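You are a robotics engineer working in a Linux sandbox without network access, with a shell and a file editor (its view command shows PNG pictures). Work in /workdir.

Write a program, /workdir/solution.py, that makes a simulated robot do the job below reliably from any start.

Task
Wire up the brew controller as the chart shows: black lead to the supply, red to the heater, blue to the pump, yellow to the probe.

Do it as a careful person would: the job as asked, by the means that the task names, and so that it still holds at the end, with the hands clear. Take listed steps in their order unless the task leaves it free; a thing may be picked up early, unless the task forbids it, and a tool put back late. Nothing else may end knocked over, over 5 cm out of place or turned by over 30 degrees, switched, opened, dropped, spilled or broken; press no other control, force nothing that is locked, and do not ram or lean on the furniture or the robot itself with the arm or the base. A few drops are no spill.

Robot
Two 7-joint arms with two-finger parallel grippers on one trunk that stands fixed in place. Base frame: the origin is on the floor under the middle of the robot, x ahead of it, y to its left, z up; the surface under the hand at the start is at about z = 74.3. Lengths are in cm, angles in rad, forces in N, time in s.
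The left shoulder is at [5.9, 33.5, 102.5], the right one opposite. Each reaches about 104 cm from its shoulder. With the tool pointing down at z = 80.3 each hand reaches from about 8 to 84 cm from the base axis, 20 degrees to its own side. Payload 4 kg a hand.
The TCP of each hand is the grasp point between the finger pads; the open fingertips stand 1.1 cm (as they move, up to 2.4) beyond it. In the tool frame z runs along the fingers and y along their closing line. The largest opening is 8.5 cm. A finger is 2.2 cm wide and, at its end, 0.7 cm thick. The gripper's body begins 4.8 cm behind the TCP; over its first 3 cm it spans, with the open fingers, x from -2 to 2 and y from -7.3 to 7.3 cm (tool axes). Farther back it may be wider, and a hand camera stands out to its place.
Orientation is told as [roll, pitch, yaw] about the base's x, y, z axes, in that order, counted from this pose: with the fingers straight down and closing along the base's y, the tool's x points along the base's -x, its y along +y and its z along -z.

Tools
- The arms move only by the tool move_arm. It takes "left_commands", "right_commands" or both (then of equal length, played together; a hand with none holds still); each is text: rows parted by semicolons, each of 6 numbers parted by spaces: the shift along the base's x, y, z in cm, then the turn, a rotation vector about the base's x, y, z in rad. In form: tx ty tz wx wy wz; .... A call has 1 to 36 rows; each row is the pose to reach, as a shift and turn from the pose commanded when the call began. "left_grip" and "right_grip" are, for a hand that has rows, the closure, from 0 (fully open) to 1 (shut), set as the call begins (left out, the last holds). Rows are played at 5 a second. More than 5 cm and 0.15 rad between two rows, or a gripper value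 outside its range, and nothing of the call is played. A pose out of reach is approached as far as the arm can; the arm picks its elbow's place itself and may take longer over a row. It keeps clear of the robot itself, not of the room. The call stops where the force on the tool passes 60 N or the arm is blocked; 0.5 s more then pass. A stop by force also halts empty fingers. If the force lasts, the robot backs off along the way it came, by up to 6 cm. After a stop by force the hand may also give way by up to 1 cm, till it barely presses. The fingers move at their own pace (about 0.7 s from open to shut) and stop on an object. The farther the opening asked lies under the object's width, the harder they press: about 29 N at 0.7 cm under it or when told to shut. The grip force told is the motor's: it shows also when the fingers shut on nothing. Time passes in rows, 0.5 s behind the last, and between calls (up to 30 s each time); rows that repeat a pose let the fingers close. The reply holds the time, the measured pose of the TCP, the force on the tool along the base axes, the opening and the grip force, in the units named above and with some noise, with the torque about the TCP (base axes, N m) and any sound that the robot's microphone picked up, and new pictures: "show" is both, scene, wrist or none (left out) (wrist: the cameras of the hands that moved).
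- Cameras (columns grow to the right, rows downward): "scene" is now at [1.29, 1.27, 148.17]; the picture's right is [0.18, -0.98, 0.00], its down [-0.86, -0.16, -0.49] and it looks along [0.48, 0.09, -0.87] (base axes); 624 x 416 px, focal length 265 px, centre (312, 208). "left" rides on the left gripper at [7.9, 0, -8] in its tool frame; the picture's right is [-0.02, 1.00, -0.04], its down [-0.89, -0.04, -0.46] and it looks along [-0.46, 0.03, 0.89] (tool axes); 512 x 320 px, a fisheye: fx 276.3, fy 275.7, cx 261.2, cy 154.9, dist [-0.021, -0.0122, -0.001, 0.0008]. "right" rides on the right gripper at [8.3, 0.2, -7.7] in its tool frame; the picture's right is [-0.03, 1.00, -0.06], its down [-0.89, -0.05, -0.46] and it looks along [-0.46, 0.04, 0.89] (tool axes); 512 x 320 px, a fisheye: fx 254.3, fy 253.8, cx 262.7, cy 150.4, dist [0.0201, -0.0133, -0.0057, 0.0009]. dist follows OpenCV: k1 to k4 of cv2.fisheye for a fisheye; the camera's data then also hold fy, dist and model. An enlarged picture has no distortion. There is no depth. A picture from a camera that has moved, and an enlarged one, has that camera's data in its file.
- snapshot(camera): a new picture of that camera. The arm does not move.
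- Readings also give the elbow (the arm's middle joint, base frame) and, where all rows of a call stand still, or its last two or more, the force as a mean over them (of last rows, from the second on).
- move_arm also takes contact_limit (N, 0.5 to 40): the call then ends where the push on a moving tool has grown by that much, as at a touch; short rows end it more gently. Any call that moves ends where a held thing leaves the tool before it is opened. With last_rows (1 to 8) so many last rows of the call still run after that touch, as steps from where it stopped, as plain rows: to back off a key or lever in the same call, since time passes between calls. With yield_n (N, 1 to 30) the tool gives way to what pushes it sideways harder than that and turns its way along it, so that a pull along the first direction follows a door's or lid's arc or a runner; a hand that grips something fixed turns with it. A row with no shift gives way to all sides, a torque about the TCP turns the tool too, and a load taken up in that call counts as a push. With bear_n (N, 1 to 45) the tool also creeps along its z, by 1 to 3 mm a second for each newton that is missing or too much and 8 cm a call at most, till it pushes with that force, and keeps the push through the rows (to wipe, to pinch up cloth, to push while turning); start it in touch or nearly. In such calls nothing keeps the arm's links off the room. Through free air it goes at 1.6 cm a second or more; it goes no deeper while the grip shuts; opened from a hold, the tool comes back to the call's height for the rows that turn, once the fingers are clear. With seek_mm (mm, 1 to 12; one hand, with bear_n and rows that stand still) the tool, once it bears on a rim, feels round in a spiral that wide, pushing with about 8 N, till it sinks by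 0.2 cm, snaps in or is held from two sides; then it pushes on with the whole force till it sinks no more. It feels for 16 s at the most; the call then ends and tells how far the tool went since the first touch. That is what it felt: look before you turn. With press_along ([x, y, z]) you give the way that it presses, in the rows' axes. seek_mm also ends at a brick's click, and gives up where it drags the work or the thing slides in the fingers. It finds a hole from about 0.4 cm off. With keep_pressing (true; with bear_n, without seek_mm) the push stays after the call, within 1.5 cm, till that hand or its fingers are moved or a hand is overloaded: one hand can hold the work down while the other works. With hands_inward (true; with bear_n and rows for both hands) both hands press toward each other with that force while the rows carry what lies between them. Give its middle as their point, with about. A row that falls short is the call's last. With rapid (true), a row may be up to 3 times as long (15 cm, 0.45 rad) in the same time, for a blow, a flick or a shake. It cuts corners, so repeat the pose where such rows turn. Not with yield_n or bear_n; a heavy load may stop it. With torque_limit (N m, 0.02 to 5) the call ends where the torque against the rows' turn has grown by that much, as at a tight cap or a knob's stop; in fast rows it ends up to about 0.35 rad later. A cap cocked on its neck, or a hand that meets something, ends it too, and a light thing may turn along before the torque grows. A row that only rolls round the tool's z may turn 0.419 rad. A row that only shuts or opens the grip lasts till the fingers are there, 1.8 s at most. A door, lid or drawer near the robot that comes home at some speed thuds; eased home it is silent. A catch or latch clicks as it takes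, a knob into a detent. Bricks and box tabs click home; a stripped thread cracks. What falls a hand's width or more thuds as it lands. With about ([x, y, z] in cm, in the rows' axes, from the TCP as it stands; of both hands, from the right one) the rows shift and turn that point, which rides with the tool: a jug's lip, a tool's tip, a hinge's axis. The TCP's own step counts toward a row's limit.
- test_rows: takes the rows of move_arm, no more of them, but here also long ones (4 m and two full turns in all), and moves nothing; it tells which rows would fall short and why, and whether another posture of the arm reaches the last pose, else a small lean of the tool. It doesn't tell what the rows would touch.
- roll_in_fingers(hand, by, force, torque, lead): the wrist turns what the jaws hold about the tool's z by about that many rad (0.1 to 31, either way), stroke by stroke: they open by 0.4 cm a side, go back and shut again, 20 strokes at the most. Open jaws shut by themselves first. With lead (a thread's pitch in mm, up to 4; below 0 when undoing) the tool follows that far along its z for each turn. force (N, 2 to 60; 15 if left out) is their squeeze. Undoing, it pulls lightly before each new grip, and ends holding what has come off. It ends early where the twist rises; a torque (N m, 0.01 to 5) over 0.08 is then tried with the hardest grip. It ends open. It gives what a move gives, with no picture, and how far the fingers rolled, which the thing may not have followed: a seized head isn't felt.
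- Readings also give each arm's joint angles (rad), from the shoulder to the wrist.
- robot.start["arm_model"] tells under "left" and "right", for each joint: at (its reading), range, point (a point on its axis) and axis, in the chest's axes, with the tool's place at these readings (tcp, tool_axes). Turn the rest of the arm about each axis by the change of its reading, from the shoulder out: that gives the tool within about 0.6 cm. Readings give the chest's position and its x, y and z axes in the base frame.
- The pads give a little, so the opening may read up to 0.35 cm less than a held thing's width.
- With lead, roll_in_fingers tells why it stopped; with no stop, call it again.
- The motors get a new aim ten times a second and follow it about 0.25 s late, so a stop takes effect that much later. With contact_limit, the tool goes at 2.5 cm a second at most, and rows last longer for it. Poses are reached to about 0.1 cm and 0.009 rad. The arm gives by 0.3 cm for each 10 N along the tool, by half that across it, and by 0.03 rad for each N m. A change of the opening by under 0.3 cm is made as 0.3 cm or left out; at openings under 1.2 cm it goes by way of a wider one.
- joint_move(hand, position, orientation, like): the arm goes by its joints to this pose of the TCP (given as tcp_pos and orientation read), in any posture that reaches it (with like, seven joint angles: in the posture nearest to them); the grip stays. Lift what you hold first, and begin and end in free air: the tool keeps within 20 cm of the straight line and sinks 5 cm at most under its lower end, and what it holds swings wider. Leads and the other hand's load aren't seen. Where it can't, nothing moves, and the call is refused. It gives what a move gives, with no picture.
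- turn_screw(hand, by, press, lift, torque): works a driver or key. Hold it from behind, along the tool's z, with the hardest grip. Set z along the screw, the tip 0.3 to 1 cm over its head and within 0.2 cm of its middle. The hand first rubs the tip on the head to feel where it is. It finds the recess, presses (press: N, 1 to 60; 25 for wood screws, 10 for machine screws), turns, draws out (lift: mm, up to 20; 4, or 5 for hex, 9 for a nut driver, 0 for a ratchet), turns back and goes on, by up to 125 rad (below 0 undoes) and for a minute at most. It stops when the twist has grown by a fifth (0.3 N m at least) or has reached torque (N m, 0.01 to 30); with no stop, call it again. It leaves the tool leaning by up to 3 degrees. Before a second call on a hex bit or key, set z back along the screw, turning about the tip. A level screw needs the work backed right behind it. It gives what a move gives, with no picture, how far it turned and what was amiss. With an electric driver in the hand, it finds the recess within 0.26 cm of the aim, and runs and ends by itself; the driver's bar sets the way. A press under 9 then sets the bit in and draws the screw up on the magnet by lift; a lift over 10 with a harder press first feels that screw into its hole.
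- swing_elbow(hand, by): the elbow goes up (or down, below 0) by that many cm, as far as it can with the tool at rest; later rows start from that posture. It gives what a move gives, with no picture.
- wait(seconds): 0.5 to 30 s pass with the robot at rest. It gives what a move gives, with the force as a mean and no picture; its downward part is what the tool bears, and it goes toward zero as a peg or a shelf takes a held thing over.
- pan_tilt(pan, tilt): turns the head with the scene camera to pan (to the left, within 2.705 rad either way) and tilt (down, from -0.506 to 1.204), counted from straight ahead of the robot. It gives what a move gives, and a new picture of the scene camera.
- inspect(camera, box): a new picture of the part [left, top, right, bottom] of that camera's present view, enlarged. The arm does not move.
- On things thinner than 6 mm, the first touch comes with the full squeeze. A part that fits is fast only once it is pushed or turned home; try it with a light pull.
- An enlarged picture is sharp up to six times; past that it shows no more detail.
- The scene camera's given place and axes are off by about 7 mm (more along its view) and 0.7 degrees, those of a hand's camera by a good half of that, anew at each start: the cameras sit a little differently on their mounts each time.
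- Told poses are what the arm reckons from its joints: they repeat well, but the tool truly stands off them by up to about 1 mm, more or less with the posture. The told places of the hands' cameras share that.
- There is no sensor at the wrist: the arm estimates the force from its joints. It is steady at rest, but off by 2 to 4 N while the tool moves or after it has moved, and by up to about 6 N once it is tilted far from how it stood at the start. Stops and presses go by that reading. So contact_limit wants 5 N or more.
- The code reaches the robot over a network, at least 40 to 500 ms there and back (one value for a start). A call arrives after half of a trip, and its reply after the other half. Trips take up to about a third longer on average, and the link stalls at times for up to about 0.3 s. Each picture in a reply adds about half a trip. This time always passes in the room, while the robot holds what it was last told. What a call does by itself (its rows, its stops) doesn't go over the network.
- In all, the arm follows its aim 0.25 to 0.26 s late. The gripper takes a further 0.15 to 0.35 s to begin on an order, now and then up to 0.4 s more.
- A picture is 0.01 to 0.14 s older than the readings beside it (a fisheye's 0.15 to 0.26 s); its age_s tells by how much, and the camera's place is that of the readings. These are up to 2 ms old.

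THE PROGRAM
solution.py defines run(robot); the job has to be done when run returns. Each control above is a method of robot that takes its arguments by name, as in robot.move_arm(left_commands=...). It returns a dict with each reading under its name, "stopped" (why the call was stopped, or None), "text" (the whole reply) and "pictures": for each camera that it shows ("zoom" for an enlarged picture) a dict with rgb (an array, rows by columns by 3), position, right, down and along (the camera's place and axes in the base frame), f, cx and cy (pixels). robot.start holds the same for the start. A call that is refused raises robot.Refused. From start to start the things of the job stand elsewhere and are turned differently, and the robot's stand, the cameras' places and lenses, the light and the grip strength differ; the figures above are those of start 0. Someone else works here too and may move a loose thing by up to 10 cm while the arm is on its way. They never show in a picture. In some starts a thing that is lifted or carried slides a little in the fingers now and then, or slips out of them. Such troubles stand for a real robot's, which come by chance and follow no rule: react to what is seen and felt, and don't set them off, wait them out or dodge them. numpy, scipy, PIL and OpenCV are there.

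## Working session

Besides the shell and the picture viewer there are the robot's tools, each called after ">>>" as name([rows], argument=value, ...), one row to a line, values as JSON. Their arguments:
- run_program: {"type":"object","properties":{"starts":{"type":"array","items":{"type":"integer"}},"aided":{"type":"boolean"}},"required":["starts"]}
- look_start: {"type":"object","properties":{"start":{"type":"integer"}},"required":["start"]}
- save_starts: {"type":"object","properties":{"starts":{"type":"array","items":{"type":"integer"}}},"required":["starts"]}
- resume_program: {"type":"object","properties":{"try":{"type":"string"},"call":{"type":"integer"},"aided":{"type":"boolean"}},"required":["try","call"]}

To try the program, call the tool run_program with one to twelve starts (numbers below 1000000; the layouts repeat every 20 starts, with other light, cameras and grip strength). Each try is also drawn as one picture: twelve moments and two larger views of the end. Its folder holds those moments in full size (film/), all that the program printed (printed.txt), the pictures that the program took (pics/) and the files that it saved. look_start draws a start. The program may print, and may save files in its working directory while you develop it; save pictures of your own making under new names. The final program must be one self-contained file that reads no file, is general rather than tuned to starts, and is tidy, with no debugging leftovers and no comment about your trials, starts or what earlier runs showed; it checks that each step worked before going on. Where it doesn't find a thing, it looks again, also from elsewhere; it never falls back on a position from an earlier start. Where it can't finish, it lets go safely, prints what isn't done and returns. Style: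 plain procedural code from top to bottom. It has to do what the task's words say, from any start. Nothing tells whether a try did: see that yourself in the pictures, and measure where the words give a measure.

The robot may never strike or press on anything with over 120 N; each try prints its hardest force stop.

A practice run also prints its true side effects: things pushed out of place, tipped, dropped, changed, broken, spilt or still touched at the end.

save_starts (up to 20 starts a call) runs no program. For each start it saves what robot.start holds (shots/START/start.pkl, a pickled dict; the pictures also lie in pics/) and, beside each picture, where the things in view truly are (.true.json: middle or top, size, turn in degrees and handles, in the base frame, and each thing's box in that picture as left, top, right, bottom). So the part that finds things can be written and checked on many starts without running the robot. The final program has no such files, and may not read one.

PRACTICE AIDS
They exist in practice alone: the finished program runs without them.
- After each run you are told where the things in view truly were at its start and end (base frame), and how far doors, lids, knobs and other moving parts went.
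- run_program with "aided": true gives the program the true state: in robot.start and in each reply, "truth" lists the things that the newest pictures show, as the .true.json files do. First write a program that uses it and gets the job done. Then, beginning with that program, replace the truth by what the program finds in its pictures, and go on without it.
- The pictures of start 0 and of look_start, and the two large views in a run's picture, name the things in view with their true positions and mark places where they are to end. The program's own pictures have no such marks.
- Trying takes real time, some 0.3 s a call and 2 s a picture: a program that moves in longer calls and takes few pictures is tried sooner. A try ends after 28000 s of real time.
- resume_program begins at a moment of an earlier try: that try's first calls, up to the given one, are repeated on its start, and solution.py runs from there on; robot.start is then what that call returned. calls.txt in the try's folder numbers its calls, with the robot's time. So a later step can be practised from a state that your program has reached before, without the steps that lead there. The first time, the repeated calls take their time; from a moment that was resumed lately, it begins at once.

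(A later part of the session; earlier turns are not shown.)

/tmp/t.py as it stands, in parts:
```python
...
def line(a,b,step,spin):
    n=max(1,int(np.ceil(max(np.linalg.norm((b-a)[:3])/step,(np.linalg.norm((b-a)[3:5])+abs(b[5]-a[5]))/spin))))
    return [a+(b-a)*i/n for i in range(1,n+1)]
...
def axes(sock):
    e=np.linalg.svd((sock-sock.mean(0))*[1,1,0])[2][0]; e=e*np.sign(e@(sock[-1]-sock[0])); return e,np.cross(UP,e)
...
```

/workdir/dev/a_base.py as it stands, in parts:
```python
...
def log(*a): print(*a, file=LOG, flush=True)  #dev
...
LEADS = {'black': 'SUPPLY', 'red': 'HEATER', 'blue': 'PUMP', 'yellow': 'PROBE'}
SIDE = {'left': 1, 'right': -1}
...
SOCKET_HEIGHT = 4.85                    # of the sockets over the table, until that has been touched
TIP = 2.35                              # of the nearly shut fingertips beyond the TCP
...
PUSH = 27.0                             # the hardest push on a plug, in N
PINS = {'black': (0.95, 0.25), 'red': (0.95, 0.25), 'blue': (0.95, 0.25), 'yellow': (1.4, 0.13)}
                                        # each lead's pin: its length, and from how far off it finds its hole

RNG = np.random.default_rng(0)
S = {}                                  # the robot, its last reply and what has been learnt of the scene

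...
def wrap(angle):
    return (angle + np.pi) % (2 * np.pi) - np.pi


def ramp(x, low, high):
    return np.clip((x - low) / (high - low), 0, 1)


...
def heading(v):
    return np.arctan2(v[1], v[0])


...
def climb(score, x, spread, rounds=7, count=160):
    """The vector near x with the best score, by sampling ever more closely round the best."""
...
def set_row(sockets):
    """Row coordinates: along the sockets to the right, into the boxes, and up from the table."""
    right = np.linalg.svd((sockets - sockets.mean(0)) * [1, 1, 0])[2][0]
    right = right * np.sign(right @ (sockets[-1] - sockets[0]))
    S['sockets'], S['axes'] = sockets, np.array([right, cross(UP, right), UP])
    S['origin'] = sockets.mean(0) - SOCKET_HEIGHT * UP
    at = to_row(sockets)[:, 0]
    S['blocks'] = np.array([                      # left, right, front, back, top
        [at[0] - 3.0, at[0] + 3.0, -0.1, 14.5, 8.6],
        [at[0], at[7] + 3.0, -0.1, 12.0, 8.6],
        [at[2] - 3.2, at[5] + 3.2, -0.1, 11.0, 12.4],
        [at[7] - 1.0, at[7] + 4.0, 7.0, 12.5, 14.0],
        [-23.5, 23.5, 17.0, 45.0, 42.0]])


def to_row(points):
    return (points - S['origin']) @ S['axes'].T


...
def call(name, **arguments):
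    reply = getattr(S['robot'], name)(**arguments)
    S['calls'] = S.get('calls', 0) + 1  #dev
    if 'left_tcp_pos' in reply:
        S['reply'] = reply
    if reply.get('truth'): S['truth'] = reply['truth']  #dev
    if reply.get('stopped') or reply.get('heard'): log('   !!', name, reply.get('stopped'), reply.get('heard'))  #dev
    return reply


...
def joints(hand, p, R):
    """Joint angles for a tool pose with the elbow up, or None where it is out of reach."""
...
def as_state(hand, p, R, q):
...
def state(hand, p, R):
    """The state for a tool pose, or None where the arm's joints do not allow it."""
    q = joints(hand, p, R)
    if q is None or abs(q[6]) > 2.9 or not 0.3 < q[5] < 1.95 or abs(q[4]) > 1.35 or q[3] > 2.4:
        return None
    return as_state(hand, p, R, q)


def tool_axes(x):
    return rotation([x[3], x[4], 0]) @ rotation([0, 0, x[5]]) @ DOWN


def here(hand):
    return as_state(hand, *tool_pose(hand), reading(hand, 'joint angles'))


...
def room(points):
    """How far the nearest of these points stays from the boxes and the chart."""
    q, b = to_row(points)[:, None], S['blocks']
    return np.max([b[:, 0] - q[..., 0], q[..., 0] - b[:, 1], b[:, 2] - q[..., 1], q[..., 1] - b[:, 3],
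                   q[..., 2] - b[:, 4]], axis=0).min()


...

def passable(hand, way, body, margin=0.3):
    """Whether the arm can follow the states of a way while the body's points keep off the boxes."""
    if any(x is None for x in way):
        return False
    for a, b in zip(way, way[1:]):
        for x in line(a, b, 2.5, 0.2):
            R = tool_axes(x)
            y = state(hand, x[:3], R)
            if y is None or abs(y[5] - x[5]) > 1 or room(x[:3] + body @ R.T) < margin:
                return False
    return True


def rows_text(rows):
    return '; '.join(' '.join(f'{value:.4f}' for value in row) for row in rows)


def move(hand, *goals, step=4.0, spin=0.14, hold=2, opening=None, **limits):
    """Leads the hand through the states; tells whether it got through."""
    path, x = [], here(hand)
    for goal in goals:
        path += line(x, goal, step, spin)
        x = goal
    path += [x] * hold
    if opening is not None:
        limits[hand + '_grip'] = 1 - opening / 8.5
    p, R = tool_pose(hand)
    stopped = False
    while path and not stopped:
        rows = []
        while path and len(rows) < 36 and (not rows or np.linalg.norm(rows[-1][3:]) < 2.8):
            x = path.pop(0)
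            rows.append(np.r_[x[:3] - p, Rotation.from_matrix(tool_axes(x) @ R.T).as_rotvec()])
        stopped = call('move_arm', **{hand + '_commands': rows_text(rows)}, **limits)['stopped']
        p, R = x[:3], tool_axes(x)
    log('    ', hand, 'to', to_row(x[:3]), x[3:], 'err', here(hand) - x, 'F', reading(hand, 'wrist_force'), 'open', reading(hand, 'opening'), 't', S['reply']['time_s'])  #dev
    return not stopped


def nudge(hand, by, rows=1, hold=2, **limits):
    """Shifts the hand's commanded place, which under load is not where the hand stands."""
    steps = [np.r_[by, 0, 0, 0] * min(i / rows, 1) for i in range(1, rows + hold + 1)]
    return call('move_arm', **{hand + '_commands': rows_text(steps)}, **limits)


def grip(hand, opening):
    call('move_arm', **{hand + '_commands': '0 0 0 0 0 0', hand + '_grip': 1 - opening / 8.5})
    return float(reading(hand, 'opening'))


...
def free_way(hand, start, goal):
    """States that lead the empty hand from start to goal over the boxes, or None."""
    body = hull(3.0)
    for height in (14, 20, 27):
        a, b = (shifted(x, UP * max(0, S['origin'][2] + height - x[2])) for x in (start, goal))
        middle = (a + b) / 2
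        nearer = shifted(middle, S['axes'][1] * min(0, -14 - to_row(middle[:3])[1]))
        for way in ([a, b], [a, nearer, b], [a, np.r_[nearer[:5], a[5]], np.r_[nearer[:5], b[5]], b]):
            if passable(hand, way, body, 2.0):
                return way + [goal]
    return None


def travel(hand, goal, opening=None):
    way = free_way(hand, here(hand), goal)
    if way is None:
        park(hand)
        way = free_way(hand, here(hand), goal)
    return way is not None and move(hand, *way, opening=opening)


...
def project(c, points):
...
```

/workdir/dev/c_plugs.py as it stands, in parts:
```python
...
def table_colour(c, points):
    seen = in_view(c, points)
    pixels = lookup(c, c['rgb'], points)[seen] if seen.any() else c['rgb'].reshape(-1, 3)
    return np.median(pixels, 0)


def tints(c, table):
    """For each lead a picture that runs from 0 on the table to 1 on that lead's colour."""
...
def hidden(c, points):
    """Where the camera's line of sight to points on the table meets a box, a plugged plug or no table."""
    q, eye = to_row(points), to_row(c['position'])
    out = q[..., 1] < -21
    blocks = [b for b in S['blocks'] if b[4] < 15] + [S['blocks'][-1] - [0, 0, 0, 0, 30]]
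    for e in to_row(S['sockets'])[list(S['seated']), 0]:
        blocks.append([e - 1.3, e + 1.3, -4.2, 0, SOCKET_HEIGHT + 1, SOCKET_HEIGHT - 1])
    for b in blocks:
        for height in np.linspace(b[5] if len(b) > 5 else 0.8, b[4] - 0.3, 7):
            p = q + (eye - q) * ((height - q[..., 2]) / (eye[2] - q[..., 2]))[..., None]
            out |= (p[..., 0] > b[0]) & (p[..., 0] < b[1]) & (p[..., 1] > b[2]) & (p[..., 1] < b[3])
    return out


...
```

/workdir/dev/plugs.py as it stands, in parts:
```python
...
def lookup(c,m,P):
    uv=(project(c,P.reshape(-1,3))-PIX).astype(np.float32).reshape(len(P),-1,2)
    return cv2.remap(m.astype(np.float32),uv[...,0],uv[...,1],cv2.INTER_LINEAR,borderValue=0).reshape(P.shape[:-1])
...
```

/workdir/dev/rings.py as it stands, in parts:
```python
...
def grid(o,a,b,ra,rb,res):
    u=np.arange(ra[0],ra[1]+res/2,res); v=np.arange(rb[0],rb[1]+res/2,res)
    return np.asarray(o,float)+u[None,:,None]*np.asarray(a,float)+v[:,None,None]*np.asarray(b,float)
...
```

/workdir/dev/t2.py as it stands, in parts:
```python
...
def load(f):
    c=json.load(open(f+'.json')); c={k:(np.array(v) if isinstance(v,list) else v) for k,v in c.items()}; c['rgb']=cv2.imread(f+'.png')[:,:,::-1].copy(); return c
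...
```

```bash
cd /workdir && ls runs/023_start10/pics; cat runs/023_start10/log.txt | grep -v ' to \[' | cut -c1-260; python3 - <<'E'
import pickle, cv2
d=pickle.load(open('/workdir/runs/023_start10/000_side.pkl','rb'))
c=d[1]; print(c['rgb'].shape, {k:v for k,v in c.items() if k!='rgb'})
cv2.imwrite('/workdir/view/m.png', c['rgb'][...,::-1])
print([t for t in d[5] if 'plug' in t['name']])
E
```

```text
112_zoom.json
112_zoom.png
115_zoom.json
115_zoom.png
132_zoom.json
132_zoom.png
147_zoom.json
147_zoom.png
163_zoom.json
163_zoom.png
178_zoom.json
178_zoom.png
192_zoom.json
192_zoom.png
206_zoom.json
206_zoom.png
P 0 0
   !! move_arm None snap
   poke [0.03 0.01] home 0.95/3(-1,-1) 0.85/5(1,0) 0.77/9(2,1) 0.68/12(1,2) 0.62/15(2,1) 0.52/19(3,2) 0.51/20(2,1) 0.49/23(2,2) 0.13/22(-0,0) end [ 0.03 -0.12  0.03] [-0.01  0.03  0.01]
P [(array([-2.58, -1.58,  4.87]), 95.0, 89), (array([-21.43,  -1.37,   4.87]), 98.0, 88)]
   !! move_arm None pop
P -0.05 0
   !! move_arm None snap
   poke [0.02 0.03] home 0.96/3(1,0) 0.85/6(2,1) 0.76/8(2,0) 0.68/10(1,1) 0.63/14(2,2) 0.55/17(3,2) 0.46/20(2,3) 0.10/18(-1,0) end [ 0.04 -0.09  0.08] [-0.    0.03  0.01]
P [(array([-2.58, -1.58,  4.87]), 95.0, 90), (array([-21.43,  -1.37,   4.87]), 98.0, 89)]
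   !! move_arm None pop
P 0.05 0
   poke [0.03 0.08] stuck 0.88/3(1,0) 0.81/5(1,0) 0.74/8(1,1) 0.67/12(3,2) 0.64/15(3,2) 0.63/18(2,1) 0.59/23(3,2) 0.54/26(2,2) 0.50/27(1,1) end [ 0.06 -0.5   0.18] [-0.01  0.04  0.02]
P [(array([-2.58, -1.58,  4.77]), 95.0, 90), (array([-21.4 ,  -1.88,   4.97]), 98.0, 85)]
P -0.025 0.05
   poke [0.05 0.07] stuck 0.93/3(2,2) 0.83/5(1,2) 0.74/8(1,2) 0.68/11(2,2) 0.56/13(3,3) 0.53/15(2,2) 0.52/19(3,1) 0.49/23(3,2) 0.43/25(2,1) 0.38/29(3,2) end [ 0.09 -0.38  0.15] [-0.01  0.04  0.02]
P [(array([-2.58, -1.58,  4.77]), 95.0, 90), (array([-21.44,  -2.89,   4.87]), 101.0, 88)]
P -0.025 -0.05
   !! move_arm None snap
   poke [ 0.02 -0.05] home 0.97/1(-1,-0) 0.88/4(-1,0) 0.75/7(1,2) 0.63/10(2,2) 0.59/13(1,1) 0.55/15(1,1) 0.42/19(2,2) 0.03/17(2,-1) end [ 0.04 -0.03 -0.01] [-0.01  0.02  0.02]
P [(array([-2.58, -1.58,  4.77]), 95.0, 90), (array([-21.53,  -1.36,   4.77]), 95.0, 90)]
   !! move_arm None pop
P -0.1 0
   !! move_arm None snap
   poke [ 0.05 -0.05] home 0.92/3(-0,-2) 0.80/6(1,0) 0.72/9(1,1) 0.62/12(1,1) 0.56/15(2,2) 0.49/19(3,2) 0.06/16(0,0) end [ 0.05 -0.05  0.01] [-0.    0.02  0.01]
P [(array([-2.58, -1.58,  4.77]), 95.0, 90), (array([-21.43,  -1.37,   4.67]), 98.0, 92)]
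   !! move_arm None pop
(512, 512, 3) {'position': array([37.12484726, 40.29856045, 93.7917678 ]), 'right': array([-0.43659951,  0.42334623, -0.79374407]), 'down': array([ 0.80503039,  0.57787646, -0.13447312]), 'along': array([ 0.40181602, -0.69774975, -0.59310134]), 'f': 1053.3, 'cx': 572.3, 'cy': 592.5, 'age_s': 0.179}
[{'name': 'black plug', 'centre': [53.4, 0.0, 77.9], 'size': [1.5, 1.5, 4.9], 'yaw': 95.0, 'tilt': 89, 'foot_top_z': [77.0, 78.7]}, {'name': 'black plug', 'centre': [44.2, 18.0, 85.9], 'size': [1.5, 1.5, 4.9], 'yaw': 98.0, 'tilt': 90, 'foot_top_z': [85.2, 86.7]}, {'name': 'red plug', 'centre': [59.4, 42.5, 73.8], 'size': [1.5, 1.5, 4.9], 'yaw': -82.0, 'tilt': 90, 'foot_top_z': [73.1, 74.6]}, {'name': 'red plug', 'centre': [60.6, 40.7, 73.8], 'size': [1.5, 1.5, 4.9], 'yaw': -82.0, 'tilt': 90, 'foot_top_z': [73.1, 74.6]}, {'name': 'blue plug', 'centre': [37.8, 21.7, 73.8], 'size': [1.5, 1.5, 4.9], 'yaw': -42.0, 'tilt': 90, 'foot_top_z': [73.1, 74.6]}, {'name': 'blue plug', 'centre': [44.8, 17.5, 73.8], 'size': [1.5, 1.5, 4.9], 'yaw': -19.0, 'tilt': 90, 'foot_top_z': [73.1, 74.6]}, {'name': 'yellow plug', 'centre': [69.2, -41.1, 73.8], 'size': [1.5, 1.5, 5.3], 'yaw': -79.0, 'tilt': 90, 'foot_top_z': [73.1, 74.6]}, {'name': 'yellow plug', 'centre': [72.4, -45.4, 73.8], 'size': [1.5, 1.5, 5.3], 'yaw': -68.0, 'tilt': 90, 'foot_top_z': [73.1, 74.6]}]
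```

View /workdir/view/m.png

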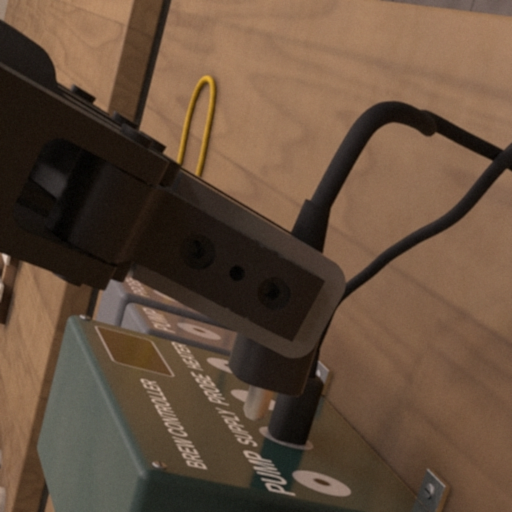

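```bash
cd /workdir && for r in runs/022_start*; do echo $r; grep -E '^(black|red|blue|yellow)|stereo' $r/log.txt | sed -E 's/^(black|red|blue|yellow) (\[[^]]*\]).*/\1 \2/' | sed -E 's/ +/ /g' | awk '/^ stereo/{print last, $0; next}{last=$0}' | sed -E 's/flat \[[^]]*\]//' | cut -c1-170; done; ls runs/022_start1/ | head -60 | tr '\n' ' '
```

```text
runs/022_start0
black [0, 3]  stereo [30.52 -5.15 0.88] [-0. -0.12]  [0.87 0.89] err [ 0.08 -0.01 -0.04] yaw -0.00 tilt 90
black [0]  stereo [18.69 -5.14 0.63] [-0.03 -0.01]  [0.97 0.87] err [-0.15 -0.04 -0.04] yaw -0.01 tilt 90
red [1, 5]  stereo [-42.53 0.07 1.03] [-0.08 -0.03]  [0.95 0.95] err [-0.08 -0.07 -0.04] yaw 0.01 tilt 90
red [5]  stereo [-38.06 -5.92 1.01] [-0.07 -0.01]  [0.95 0.94] err [-0.1 -0.09 -0.04] yaw 0.04 tilt 90
blue [2, 6]  stereo [-17.29 -10.8 0.98] [-0.18 -0.11]  [0.91 0.91] err [-0.16 -0.02 -0.04] yaw -0.01 tilt 90
blue [2, 6]  stereo [-17.37 -10.87 1.1 ] [ 0.08 -0.1 ]  [0.89 0.87] err [-0.11 0.04 -0.04] yaw -0.02 tilt 90
blue [2, 6]  stereo [-31.87 -2.7 1.08] [-0.22 0.11]  [0.97 0.97] err [-0.1 -0.08 -0.24] yaw 0.01 tilt 98
blue [6]  stereo [-30.01 -1.21 0.86] [-0.13 -0.16]  [0.97 0.97] err [-0.18 -0.06 -0.04] yaw 0.01 tilt 90
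yellow [4, 7]  stereo [39.61 4.51 1.04] [ 0.04 -0. ]  [0.95 0.95] err [-0.07 -0.03 -0.04] yaw 0.02 tilt 90
yellow [4]  stereo [40.42 -3.34 1.1 ] [-0.07 -0.02]  [0.95 0.95] err [-0.1 0.07 -0.04] yaw -0.01 tilt 90
runs/022_start1
black [0, 3]  stereo [ 14.65 -13.44 0.56] [0.15 0.05]  [0.97 0.68] err [-0.27 0.04 0.04] yaw -0.01 tilt 90
black [0]  stereo [ 7.9 -17.25 0.65] [-0.25 0.26]  [0.84 0.96] err [-0.16 -0.1 -0.06] yaw -0.03 tilt 90
red [1, 5]  stereo [-37.31 6.9 0.89] [-0.07 -0.04]  [0.95 0.95] err [-0.03 0.01 0.04] yaw 0.01 tilt 90
red [5]  stereo [-41.26 -2.49 1.34] [-0.21 -0.28]  [0.92 0.95] err [-0.08 0.16 -0.26] yaw 0.06 tilt 102
red [5]  stereo [ 8.24 -3.23 2.61] [0.06 0.16]  [0.96 0.95] err [ 0.01 -0.11 -0.26] yaw 0.20 tilt 81
red [5]  stereo [-42.07 -2.13 0.98] [-0.08 -0.26]  [0.95 0.94] err [-0.06 0.13 -0.06] yaw 0.02 tilt 90
red [5]  stereo [-42.1 -2.17 1.05] [-0.08 -0.27]  [0.95 0.94] err [-0.07 0.03 -0.06] yaw 0.02 tilt 90
blue [2, 6]  stereo [-28.37 -7.63 0.78] [-0.11 -0.08]  [0.97 0.97] err [-0.15 -0.03 0.04] yaw -0.03 tilt 90
blue [2, 6]  stereo [ 4.98 -18.64 1.38] [-0.25 -0.06]  [0.97 0.97] err [-0.1 0.05 -0.16] yaw 0.01 tilt 103
blue [2, 6]  stereo [ 5.01 -18.59 1.21] [-0.22 0. ]  [0.94 0.97] err [ 0.57 0.07 -0.16] yaw -0.01 tilt 103
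blue [2]  stereo [32.11 -5.85 1.62] [ 0.6 -0.15]  [0.93 0.92] err [-0.22 -0.03 -0.76] yaw -0.22 tilt 51
blue [2]  stereo [41.67 -2.62 1.38] [ 0.21 -0.01]  [0.97 0.97] err [-0.18 -0.07 0.04] yaw 0.03 tilt 90
yellow [4, 7]  stereo [37.24 12.39 0.98] [-0.04 -0.03]  [0.96 0.95] err [-0.24 -0.07 0.04] yaw 0.01 tilt 90
yellow [4]  stereo [44.97 -3.11 0.99] [-0.01 -0.01]  [0.95 0.95] err [-0.13 -0.04 0.04] yaw 0.02 tilt 90
runs/022_start10
black [0, 3]  stereo [22.61 -6.5 0.57] [ 0.01 -0.04]  [0.82 0.63] err [0.08 0.02 0.01] yaw -0.05 tilt 90
black [0]  stereo [13.89 -8.78 0.58] [0.04 0.21]  [0.75 0.96] err [-0.24 -0.01 0.01] yaw -0.02 tilt 90
black [0]  stereo [-11.78 -6.72 0.93] [-0.03 -0.07]  [0.9 0.85] err [ 0.25 0.05 -0.19] yaw -0.11 tilt 87
black [0]  stereo [ 3.71 -8.1 0.72] [0.21 0.2 ]  [0.71 0.94] err [-0.2 -0.07 -0.09] yaw -0.46 tilt 87
black [0]  stereo [-12.7 -5.79 1.28] [ 0.32 -0.15]  [0.91 0.9 ] err [-0.19 -0.13 -0.69] yaw -0.69 tilt 61
black [0]  stereo [-12.66 -5.77 1.41] [ 0.39 -0.15]  [0.9 0.91] err [-0.23 -0.04 -0.69] yaw -0.71 tilt 61
black [0]  stereo [-12.68 -5.82 1.29] [-0.25 -0.02]  [0.88 0.94] err [ 0.1 0.1 -0.69] yaw -0.72 tilt 61
black [0]  stereo [-12.68 -5.8 1.1 ] [-0.22 -0.03]  [0.92 0.86] err [-0.08 -0.04 -0.69] yaw -0.69 tilt 61
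black [0]  stereo [ -5.97 -12.96 2.12] [0.43 0.07]  [0.56 0.55] err [ 9.58 1.23 -0.69] yaw -0.46 tilt 61
black [0]  stereo [ -5.97 -13.84 1.35] [-0.02 -0.17]  [0.51 0.5 ] err [-3.88 -9.39 -0.69] yaw 1.55 tilt 61
black [0]  stereo [ -5.85 -13.62 1.22] [0.03 0.09]  [0.51 0.49] err [-8.75 -5.72 -0.69] yaw -0.98 tilt 61
black [0]  stereo [ -6.03 -13.28 1.44] [-0.01 -0.15]  [0.59 0.58] err [10.04 -0.43 -0.69] yaw -0.33 tilt 61
black [0]  stereo [-10.42 -8.52 1.36] [0.41 0.08]  [0.93 0.68] err [ 0.21 0.06 -0.59] yaw -1.13 tilt 67
black [0]  stereo [-10.48 -8.29 0.69] [0.1 0.02]  [0.97 0.89] err [ 0.25 0. -0.59] yaw -1.16 tilt 67
black [0]  stereo [-10.47 -8.25 0.73] [0.21 0.02]  [0.9 0.97] err [ 0.25 0.01 -0.59] yaw -1.10 tilt 67
red [1, 5]  stereo [-33.39 0.02 1.16] [-0. -0.16]  [0.95 0.95] err [-0.17 -0.09 -0.09] yaw -0.03 tilt 90
red [5]  stereo [-39.97 -7.71 0.97] [0.17 0.43]  [0.95 0.93] err [-0.05 0.14 -0.19] yaw -0.03 tilt 90
blue [2, 6]  stereo [-21.01 -7.68 0.87] [-0.03 0.18]  [0.97 0.96] err [-0.17 0. 0.01] yaw 0.00 tilt 90
blue [6]  stereo [-34.59 -8.75 0.9 ] [ 0.18 -0.1 ]  [0.97 0.95] err [-0.15 -0.06 -0.09] yaw 0.03 tilt 90
blue [6]  stereo [-34.57 -8.68 0.88] [0.15 0.15]  [0.97 0.95] err [-0.17 -0.05 -0.09] yaw 0.01 tilt 90
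yellow [4, 7]  stereo [40.4 8.28 0.98] [-0.01 -0.02]  [0.94 0.95] err [-0.07 -0.01 0.01] yaw -0.02 tilt 90
yellow [4]  stereo [42.05 -4.67 1.45] [-0.05 -0.04]  [0.94 0.94] err [-0.05 -0.01 0.01] yaw 0.00 tilt 90
yellow [4]  stereo [ 2.39 -5.3 1.46] [ 0.27 -0.05]  [0.93 0.75] err [ 0.37 0.07 -0.59] yaw -0.12 tilt 65
yellow [4]  stereo [34.85 -3.03 1.39] [ 0.01 -0.13]  [0.94 0.95] err [-0.12 0. -0.29] yaw 0.01 tilt 75
yellow [4]  stereo [-4.77 -8.67 0.45] [ 0.36 -0.34]  [0.75 0.74] err [-0.24 0.04 0.01] yaw 0.02 tilt 90
yellow [4]  stereo [-4.78 -8.65 0.42] [ 0.38 -0.34]  [0.75 0.73] err [-0.2 0.04 0.01] yaw 0.02 tilt 90
yellow [4]  stereo [-4.77 -8.69 0.4 ] [ 0.42 -0.3 ]  [0.74 0.74] err [-0.23 0.04 0.01] yaw 0.03 tilt 90
runs/022_start12
black [0, 3]  stereo [ 28.1 -12.52 1.18] [ 0.18 -0.03]  [0.96 0.83] err [-0.13 -0.04 -0.43] yaw -0.88 tilt 76
red [1, 5]  stereo [-43.91 5.7 1.01] [-0.07 0.09]  [0.96 0.94] err [-0.14 -0.05 -0.03] yaw 0.02 tilt 90
red [5]  stereo [-40. 0.52 1.08] [-0.03 -0.03]  [0.95 0.95] err [-0.18 0.08 -0.23] yaw 0.02 tilt 84
red [5]  stereo [-4.94 -7.57 1.21] [0. 0.18]  [0.95 0.95] err [-0.19 -0.08 -0.33] yaw 0.03 tilt 79
red [5]  stereo [-4.97 -7.56 1.33] [-0.03 0.08]  [0.94 0.94] err [ 0.34 -0.06 -0.33] yaw 0.05 tilt 79
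red [5]  stereo [-4.95 -7.55 1.29] [-0.05 0.08]  [0.94 0.94] err [-0.17 -0.08 -0.33] yaw 0.03 tilt 79
red [5]  stereo [ 8.27 -7.88 1.27] [0.05 0.04]  [0.94 0.95] err [-0.16 -0.02 -0.43] yaw -0.00 tilt 72
red [5]  stereo [ 6.26 -5.73 1.31] [ 0.26 -0. ]  [0.95 0.95] err [ 0.3 -0.11 -0.53] yaw 0.06 tilt 69
red [5]  stereo [ 9.36 -10.14 1.16] [ 0.15 -0.16]  [0.83 0.83] err [-0.23 0.01 -0.43] yaw -0.07 tilt 83
red [5]  stereo [ 11.79 -12.95 0.94] [-0.58 -0.48]  [0.92 0.79] err [ 3.19 -0.88 -0.73] yaw 0.43 tilt 90
red [5]  stereo [ -1.07 -16.02 0.41] [0.49 0.7 ]  [0.58 0.86] err [ 2.88 -10.18 -0.33] yaw -0.84 tilt 87
blue [2, 6]  stereo [-32.33 -5.8 0.89] [-0. -0.09]  [0.97 0.97] err [-0.16 -0.02 -0.03] yaw -0.02 tilt 90
blue [6]  stereo [-29.94 -7.16 0.9 ] [ 0.05 -0.07]  [0.97 0.97] err [-0.18 0.07 -0.03] yaw 0.28 tilt 90
yellow [4, 7]  stereo [42.56 16.02 0.97] [-0.23 0.03]  [0.94 0.95] err [-0.04 -0.03 -0.03] yaw 0.01 tilt 92
yellow [4]  stereo [40.29 -3.48 1.04] [-0.07 0.03]  [0.94 0.95] err [-0.19 -0.04 -0.03] yaw 0.02 tilt 90
000_survey.pkl 001_round.pkl 002_close.pkl 003_close.pkl 004_hand.pkl 005_hand.pkl 006_round.pkl 007_close.pkl 008_close.pkl 009_hand.pkl 010_hand.pkl 011_round.pkl 012_close.pkl 013_close.pkl 014_hand.pkl 015_hand.pkl 016_round.pkl 017_close.pkl 018_close.pkl 019_hand.pkl 020_hand.pkl 021_round.pkl 022_close.pkl 023_close.pkl 024_round.pkl 025_close.pkl 026_round.pkl 027_close.pkl 028_round.pkl 029_hand.pkl 030_hand.pkl 031_round.pkl 032_close.pkl 033_close.pkl 034_round.pkl 035_close.pkl 036_round.pkl 037_close.pkl 038_close.pkl 039_round.pkl 040_close.pkl 041_close.pkl 042_hand.pkl 043_hand.pkl 044_round.pkl 045_close.pkl 046_round.pkl 047_hand.pkl 048_hand.pkl 049_round.pkl 050_close.pkl 051_close.pkl 052_close.pkl 053_hand.pkl 054_hand.pkl 055_round.pkl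 056_close.pkl 057_close.pkl 058_round.pkl 059_close.pkl 
```

```bash
cd /workdir && for r in runs/022_start*; do grep -E '^(black|red|blue|yellow)|poke' $r/log.txt | sed -E 's/^(black|red|blue|yellow) (\[[^]]*\]).*/\1/' | sed -E 's/ +/ /g; s/\([^)]*\)//g; s/ end.*//' | awk '/^ poke/{print last, $0; next}{last=$0}' | sed 's/ poke//' | cut -c1-150; done | awk 'NR%2==1' | head -60
```

```text
black  [0.03 0.12] home 0.87/1 0.63/3 0.49/6 0.34/9 0.25/13 -0.16/12
red  [0.07 0.01] home 0.95/3 0.78/5 0.64/9 0.54/12 0.15/11
blue  [0.01 0.06] missed 1.08/4 1.07/9
blue  [ 0.01 -0.29] home 0.97/2 0.75/5 0.71/10 0.65/13 0.54/15 0.35/16 0.18/19
blue  [ 0.04 -0.09] home 1.05/3 0.89/6 0.83/8 0.74/11 0.68/14 0.61/17 0.52/19 0.14/17
yellow  [-0.07 0.09] missed 1.45/4 1.43/8
yellow  [ 0. -0.04] missed 1.54/5 1.53/11
black  [0.03 0.04] home 0.92/1 0.79/5 0.68/9 0.61/12 0.54/15 0.37/18 0.17/20
red  [0.01 0.05] home 0.93/3 0.70/3 0.55/6 0.40/9 0.15/9 0.05/12
red  [0.02 0.07] home 0.91/2 0.70/3 0.56/6 0.47/10 0.27/12 0.13/14
blue  [-0.06 -0.07] home 0.85/2 0.74/4 0.61/7 0.56/11 0.48/14 0.42/16 0.33/21 -0.06/19
blue  [0.04 0.04] stuck 0.90/2 0.80/5 0.64/9 0.59/12 0.54/17 0.50/20 0.47/22 0.44/28
blue  [0.02 0.03] lost 0.88/1
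yellow  [-0.02 -0.1 ] home 1.39/3 1.32/7 1.04/6 0.95/9 0.89/13 0.83/16 0.77/19 0.68/23 0.28/21
black  [0.01 0.07] home 0.77/0 0.60/2 0.45/6 0.36/9 0.25/13 0.18/15 -0.17/15
black  [0.04 0.1 ] stuck 0.93/3 0.86/5 0.77/8 0.72/11 0.68/15 0.63/17 0.59/21 0.59/24 0.56/27 0.42/31
black  [-0. 0.03] stuck 0.92/1 0.60/2 0.49/4 0.38/7 0.33/12 0.30/16 0.27/23 0.25/27 0.08/27 -0.19/28
black  [0.01 0.09] stuck 0.90/1 0.79/5 0.71/7 0.64/10 0.61/14 0.59/17 0.55/21 0.52/24 0.51/27 0.44/30
black  [-0.02 0.05] stuck 0.88/1 0.52/1 0.31/5 0.27/8 0.26/14 0.24/18 0.20/23 0.15/28
red  [-0.04 0.08] missed 0.90/1 0.78/5 0.73/10
red  [-0. -0.01] missed 0.97/3 0.82/6 0.79/10
blue  [-0.04 0.13] home 0.98/-0 0.85/4 0.79/7 0.67/11 0.62/13 0.53/18 0.13/16
yellow  [-0.05 0.07] home 1.32/-0 1.05/2 0.92/4 0.70/3 0.59/7 0.48/11 0.29/13 0.07/12
yellow  [0.02 0.01] missed 1.27/-1 1.23/3 1.20/7
yellow  [-0.08 0.15] missed 1.28/0 1.23/3 1.22/8
yellow  [-0.02 0.34] stuck 1.32/0 1.19/4 1.17/8 1.14/10 1.09/12 -0.18/0 -0.36/3 -0.67/3 -0.82/6
yellow  [0.03 0.07] missed 1.31/0 1.20/4 1.18/8
yellow  [-0.03 -0.05] missed 1.34/0 1.21/4 1.19/8
yellow  [-0.2 0.19] stuck 1.26/1 1.06/1 0.75/1 0.38/1 0.16/1 -0.16/0 -0.55/-0 -0.68/3 -0.69/9 -0.71/13
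black  [0.06 0.18] home 0.86/1 0.75/4 0.64/7 0.51/9 0.46/11 0.37/15 0.32/19 -0.08/17
red  [-0.02 0.13] stuck 1.00/3 0.90/5 0.77/10 0.71/12 0.69/16 0.66/20 0.64/25 0.62/28
red  [ 0.07 -0.04] missed 0.97/3 0.84/6 0.82/9
red  [0.02 0.07] missed 0.92/-1 0.87/5 0.82/10 0.80/13
red  [-0.05 -0.2 ] missed 0.89/3 0.87/7 0.86/12
red  [-0.25 0.1 ] missed 0.88/2 0.85/7
red  [0.06 0.54] stuck 0.88/1 0.57/0 0.28/1 -0.05/1 -0.30/0 -0.41/4 -0.44/9 -0.47/14 -0.50/18 -0.72/19
red  [ 0.03 -0.17] missed 0.93/3 0.93/7
red  [0.01 0.37] stuck 0.94/3 0.81/5 0.72/9 0.70/13 0.68/17 0.67/20 0.65/24 0.64/28
red  [-0. -0.1] missed 0.93/3 0.92/8
red  [-0.11 0.24] stuck 0.85/1 0.55/1 0.24/1 -0.04/2 -0.13/6 -0.22/10 -0.40/11 -0.49/14 -0.55/17 -0.64/20 -0.75/23
blue  [0.01 0.02] home 0.99/3 0.91/5 0.79/8 0.69/12 0.59/15 0.36/17 0.20/18
blue  [0.02 0.05] home 1.05/4 0.96/7 0.80/10 0.74/12 0.61/15 0.25/13
yellow  [-0.01 0.04] home 1.27/3 1.08/5 0.76/6 0.67/10 0.60/13 0.50/16 0.08/14
```

```bash
cd /workdir && grep survey runs/022_start10/log.txt; cat > dev/t18.py <<'E'
for i in (0,1,10,12):
    d=pickle.load(open(f'data/{i}.pkl','rb'))
    if i==0: print(d.keys())
    set_row(np.array(d['sock']))
    print(i, np.degrees(heading(S['axes'][1])).round(1), to_row(S['sockets'])[:,1])
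    for t in d['truth']:
        if 'plug' not in t['name'] and 'lead' not in t['name']: print('  ',t['name'],to_row(np.array(t.get('centre',t.get('top')))),t['size'],t['yaw'])
E
./rt dev/t18.py
```

```text
survey [7, 8, 6, 6, 4, 6, 5, 7, 6, 4, 8] spacing [7.16 6.87 4.95 4.96 4.96 7.04 7.05] n [ 0.06  0.05 -0.06 -0.06 -0.06 -0.07  0.1   0.03] z [77.95 77.91 77.88 77.88 77.87 77.86 77.85 77.85] slack 0.024919660761649438 [55.33 -2.24 73.03] 0.13883542154996548
dict_keys(['head', 'truth', 'row', 'rough', 'tiles', 'over', 'close', 'check_left', 'check_right', 'sock', 'cal', 'table'])
0 13.4 [ 0.03  0.03 -0.03 -0.03 -0.04 -0.04  0.06  0.02]
1 -10.6 [ 0.05  0.04 -0.04 -0.04 -0.05 -0.06  0.07  0.03]
10 8.0 [ 0.07  0.05 -0.06 -0.06 -0.07 -0.08  0.1   0.05]
12 14.5 [ 0.07  0.04 -0.06 -0.06 -0.06 -0.06  0.1   0.03]
```

```bash
cd /workdir && cat > dev/t19.py <<'E'
from PIL import Image
hand,c,held,x,colour,truth,op,sock=pickle.load(open('runs/023_start10/000_side.pkl','rb'))
set_row(sock); R=tool_axes(x); front=x[:3]-R@held[0].T@held[1]; A=R@held[0].T
P=grid(front,A[:,0],-A[:,2],(-6,2),(-2,2),0.01)
im=(255*(lookup(c,c['rgb'],P)/255)**0.6).astype(np.uint8)
for a in range(-6,3): cv2.line(im,((a+6)*100,0),((a+6)*100,15),(0,255,0)); cv2.line(im,((a+6)*100,197),((a+6)*100,203),(0,255,0))
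for b in range(-2,3): cv2.line(im,(0,(b+2)*100),(15,(b+2)*100),(0,255,0))
Image.fromarray(im).save('view/m.png')
print((np.array(truth[1]['centre'])-front)@A, held)
E
./rt dev/t19.py
```

```text
[  5.34 -19.1   -7.95] (array([[ 0.98,  0.  ,  0.2 ],
       [ 0.  , -1.  ,  0.  ],
       [ 0.2 ,  0.  , -0.98]]), array([-2.19,  0.  ,  1.95]))
```

View /workdir/view/m.png

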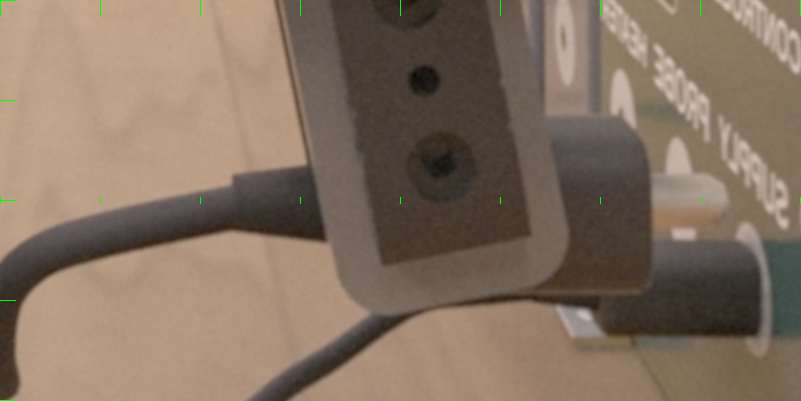

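```bash
cd /workdir && sed -i "s/^print((np.array(truth\[1\].*/print([((np.array(t['centre'])-front)@A,t['size']) for t in truth if t['name']=='black plug'], (c['position']-front)@A)/" dev/t19.py && ./rt dev/t19.py
```

```text
[(array([  5.34, -19.1 ,  -7.95]), [1.5, 1.5, 4.9]), (array([-1.27,  0.04, -0.03]), [1.5, 1.5, 4.9])] [-5.19 23.13  7.78]
```

```bash
cd /workdir && cp -r dev dev_bak1 && python3 - <<'E'
import re
p='/workdir/dev/a_base.py'; s=open(p).read()
s=s.replace('''    S['blocks'] = np.array([                      # left, right, front, back, top
        [at[0] - 3.0, at[0] + 3.0, -0.1, 14.5, 8.6],
        [at[0], at[7] + 3.0, -0.1, 12.0, 8.6],
        [at[2] - 3.2, at[5] + 3.2, -0.1, 11.0, 12.4],
        [at[7] - 1.0, at[7] + 4.0, 7.0, 12.5, 14.0],
        [-23.5, 23.5, 17.0, 45.0, 42.0]])
''','''    S['blocks'] = [                               # left, right, front, back, top, bottom
        [at[0] - 3.0, at[0] + 3.0, -0.1, 14.5, 8.6, 0],
        [at[0], at[7] + 3.0, -0.1, 12.0, 8.6, 0],
        [at[2] - 3.2, at[5] + 3.2, -0.1, 11.0, 12.4, 0],
        [at[7] - 1.0, at[7] + 4.0, 7.0, 12.5, 14.0, 0],
        [-23.5, 23.5, 17.0, 45.0, 42.0, 0]]


def blocks():
    """What stands on the table, in row coordinates: the boxes, the chart and the plugs that are in."""
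    return np.array(S['blocks'] + [[e - 0.9, e + 0.9, -4.2, 0, SOCKET_HEIGHT + 0.9, SOCKET_HEIGHT - 0.9]
                                   for e in to_row(S['sockets'])[list(S['seated']), 0]])
''')
s=s.replace('''    """How far the nearest of these points stays from the boxes and the chart."""
    q, b = to_row(points)[:, None], S['blocks']''','''    """How far the nearest of these points stays from what stands on the table."""
    q, b = to_row(points)[:, None], blocks()''')
a=s.index('def passable('); b=s.index('def rows_text(')
s=s[:a]+'''def eased(hand, x):
    """The state with its yaw held back as far as needed to keep the wrist off its stop."""
    R = tool_axes(x)
    q = joints(hand, x[:3], R)
    if q is None:
        return x
    spin = SIDE[hand] * q[6] - x[5] + as_state(hand, x[:3], R, q)[5]
    return np.r_[x[:5], x[5] + spin - np.clip(spin, -2.899, 2.899)]


def steps(hand, way, step, spin):
    """The way in short steps, without its start."""
    path = [way[0]]
    for a, b in zip(way, way[1:]):
        for x in line(a, b, step, spin):
            path += line(path[-1], eased(hand, x), 4.9, 1.05 * spin)
    return path[1:]


def passable(hand, way, body, margin=0.3):
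    """Whether the arm can follow a way to its end while the body's points keep off the boxes."""
    if any(x is None for x in way) or abs(eased(hand, way[-1])[5] - way[-1][5]) > 0.01:
        return False
    for x in steps(hand, way, 2.5, 0.2):
        R = tool_axes(x)
        if state(hand, x[:3], R) is None or room(x[:3] + body @ R.T) < margin:
            return False
    return True


'''+s[b:]
s=s.replace('''    path, x = [], here(hand)
    for goal in goals:
        path += line(x, goal, step, spin)
        x = goal
    path += [x] * hold
''','''    path = steps(hand, [here(hand), *goals], step, spin)
    path += path[-1:] * hold
''')
a=s.index('def nudge('); b=s.index('def grip(')
s=s[:a]+'''def nudge(hand, shift, turn=(0, 0, 0), rows=2, hold=1):
    """Changes the hand's commanded pose, which under load is not where the hand stands."""
    parts = [np.r_[shift, turn] * min(i / rows, 1) for i in range(1, rows + hold + 1)]
    return call('move_arm', **{hand + '_commands': rows_text(parts)})


'''+s[b:]
s=s.replace('''    for height in (14, 20, 27):
        a, b =''','''    for height, margin in ((14, 2), (20, 2), (27, 2), (14, 0.3), (11, 0.3), (20, 0.3)):
        a, b =''')
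s=s.replace('''            if passable(hand, way, body, 2.0):
                return way + [goal]''','''            if passable(hand, way[:-1] + [eased(hand, b)], body, margin):
                return way + [goal]''')
s=s.replace('''    return way is not None and move(hand, *way, opening=opening)''','''    if way is None: log('  NO WAY', hand, here(hand), goal)  #dev
    return way is not None and move(hand, *way, opening=opening)''')
s=s.replace('''        S['reply'] = reply
''','''        S['reply'] = reply
    S['heard'] = S.get('heard', '') + str(reply.get('heard') or '')
''')
s=s.replace("S = {}                                  #","S = {'seated': {}, 'heard': ''}         #").replace("S['heard'] = S.get('heard', '') + str(","S['heard'] += str(")
open(p,'w').write(s)

p='/workdir/dev/c_plugs.py'; s=open(p).read()
a=s.index("    blocks = [b for b in S['blocks']"); b=s.index("            p = q + (eye - q)")
s=s[:a]+'''    for b in blocks():
        for height in np.linspace(max(b[5], 0.8), min(b[4], 14) - 0.3, 7):
'''+s[b:]
s+='''

def profile(colour):
    """Points on a plug's outline as seen from the side, from its front, each with its outward direction."""
    flanks = ([(x, 0.85) for x in np.linspace(-2.65, -0.15, 11)]
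              + [(x, 0.41 + 0.115 * (x + 2.85)) for x in np.linspace(-3.9, -3.0, 6)] + [(-4.2, 0.24)])
    points = [(x, s * z, 0, s) for x, z in flanks for s in (-1, 1)]
    points += [(x, s * z, out, 0) for x, out in ((0.03, 1), (-2.88, -1)) for z in (0.45, 0.55, 0.65) for s in (-1, 1)]
    length, radius = PINS[colour][:2]
    pin = [(x, s * radius, 0, s) for x in np.linspace(0.2, length - 0.2, 4) for s in (-1, 1)] + 2 * [(length, 0, 1, 0)]
    return np.array(points), np.array(pin)


def side_fit(c, colour, front, axes, tool):
    """How far a held plug is ahead of, over and nose-down from where it is thought to be, and how sure that is."""
    step, (p, R) = 0.025, tool
    plane = grid(front, axes[:, 0], axes[:, 2], (-7, 4), (-4, 4), step)
    fingers = np.zeros(c['rgb'].shape[:2], np.uint8)
    corners = np.array([[x, y, z] for y in (-1.6, 1.6) for s in (-1, 1)
                        for x, z in ((1.15 * s, -5), (1.15 * s, TIP - 0.3), (0.8 * s, TIP))])
    cv2.fillConvexPoly(fingers, cv2.convexHull(project(c, p + corners @ R.T).astype(np.int32)), 1)
    covered = ndi.maximum_filter(lookup(c, fingers, plane), 7)
    table = table_colour(c, plane)
    own = lookup(c, tints(c, table)[colour], plane)
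    r, g, b = np.moveaxis(cv2.GaussianBlur(np.log((lookup(c, c['rgb'], plane) + 8) / (table + 8)), (0, 0), 1), 2, 0)
    metal = ramp(b - r, 0.03, 0.2) * (1 - own)

    def score(poses, band):
        cos, sin, total = np.cos(poses[:, 2:]), np.sin(poses[:, 2:]), []
        for image, points in zip((own, metal), profile(colour)):
            def at(picture, off):
                x, z = (points[:, :2] + off * points[:, 2:] + [1.8, 0]).T
                u, v = poses[:, :1] + 5.2 + cos * x + sin * z, poses[:, 1:2] + 4 - sin * x + cos * z
                return cv2.remap(picture.astype(np.float32), np.float32(u / step), np.float32(v / step), cv2.INTER_LINEAR)

            hid = at(covered, 0)
            total.append((1 - hid) * (at(image, -band) - at(image, band)) + 0.45 * hid)
        return np.hstack(total).mean(1)

    poses = np.mgrid[-1.2:1.21:0.12, -1.0:1.61:0.1, -0.6:0.81:0.05].reshape(3, -1).T
    pose = climb(lambda poses: score(poses, 0.05) + score(poses, 0.1), poses[score(poses, 0.15).argmax()], [0.08, 0.06, 0.03])
    S['dbg'] = (plane, own, metal, covered)  #dev
    return pose, score(pose[None], 0.15)[0]
'''
open(p,'w').write(s)
s=open('/workdir/dev/a_base.py').read()
s=s.replace('''PINS = {'black': (0.95, 0.25), 'red': (0.95, 0.25), 'blue': (0.95, 0.25), 'yellow': (1.4, 0.13)}
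                                        # each lead's pin: its length, and from how far off it finds its hole''','''PINS = {colour: (1.4, 0.18, 0.13) if colour == 'yellow' else (0.95, 0.25, 0.23) for colour in LEADS}
                                        # each lead's pin: length, radius, and from how far off it finds its hole''')
open('/workdir/dev/a_base.py','w').write(s)
E
cat > dev/t20.py <<'E'
# side fits of saved pickles: args = files
import time
from PIL import Image
ims=[]
for f in sys.argv[1:]:
    hand,c,held,x,colour,truth,op,sock=pickle.load(open(f,'rb'))
    set_row(sock); R=tool_axes(x); front=x[:3]-R@held[0].T@held[1]; A=R@held[0].T
    t0=time.time(); pose,sc=side_fit(c,colour,front,A,(x[:3],R)); dt=time.time()-t0
    plane,own,metal,cov=S['dbg']
    im=(255*(lookup(c,c['rgb'],plane)/255)**0.7).astype(np.uint8)
    im2=(np.dstack([own,metal,cov*.6])*255).astype(np.uint8)
    for pts in profile(colour):
        for a,b in pts[:,:2]+[1.8,0]:
            u=(pose[0]+5.2+np.cos(pose[2])*a+np.sin(pose[2])*b)/.025; v=(pose[1]+4-np.sin(pose[2])*a+np.cos(pose[2])*b)/.025
            cv2.circle(im,(int(round(u)),int(round(v))),1,(0,255,0),-1)
    o=np.ascontiguousarray((np.hstack([im[60:-60,70:-50],im2[60:-60,70:-50]]) if len(sys.argv)<10 else im[60:-60,70:-50])[::-1]); cv2.putText(o,str(len(ims)),(3,14),0,.5,(255,255,0)); ims.append(o)
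    msg=''
    if truth:
        t=min((t for t in truth if t['name']==colour+' plug'),key=lambda t:np.linalg.norm(t['centre']-front),default=None)
        if t:
            m=1.8-(1.33 if colour=='yellow' else 1.53)
            est=np.array([pose[0]-1.8+m*np.cos(pose[2]),0,pose[1]-m*np.sin(pose[2])])
            msg=f"err {est-(np.array(t['centre'])-front)@A} {pose[2]-np.arcsin(A[2,0])-np.radians(90-t['tilt']):.3f} yaw {wrap(np.radians(t['yaw']-90)-heading(A[:,0])):.2f}"
    print(len(ims)-1,f[5:].replace('_side.pkl',''),colour,op,pose,round(sc,2),msg)
cols=2 if len(sys.argv)<10 else 4
while len(ims)%cols: ims.append(ims[0]*0)
Image.fromarray(np.vstack([np.hstack(ims[i:i+cols]) for i in range(0,len(ims),cols)])).save('view/m.png')
E
./rt dev/t20.py runs/023_start10/000_side.pkl
```

```text
0 023_start10/000 black 1.51 [ 0.29  0.49 -0.28] 0.4 err [ 0.02 -0.04  0.59] -0.274 yaw -0.00
```

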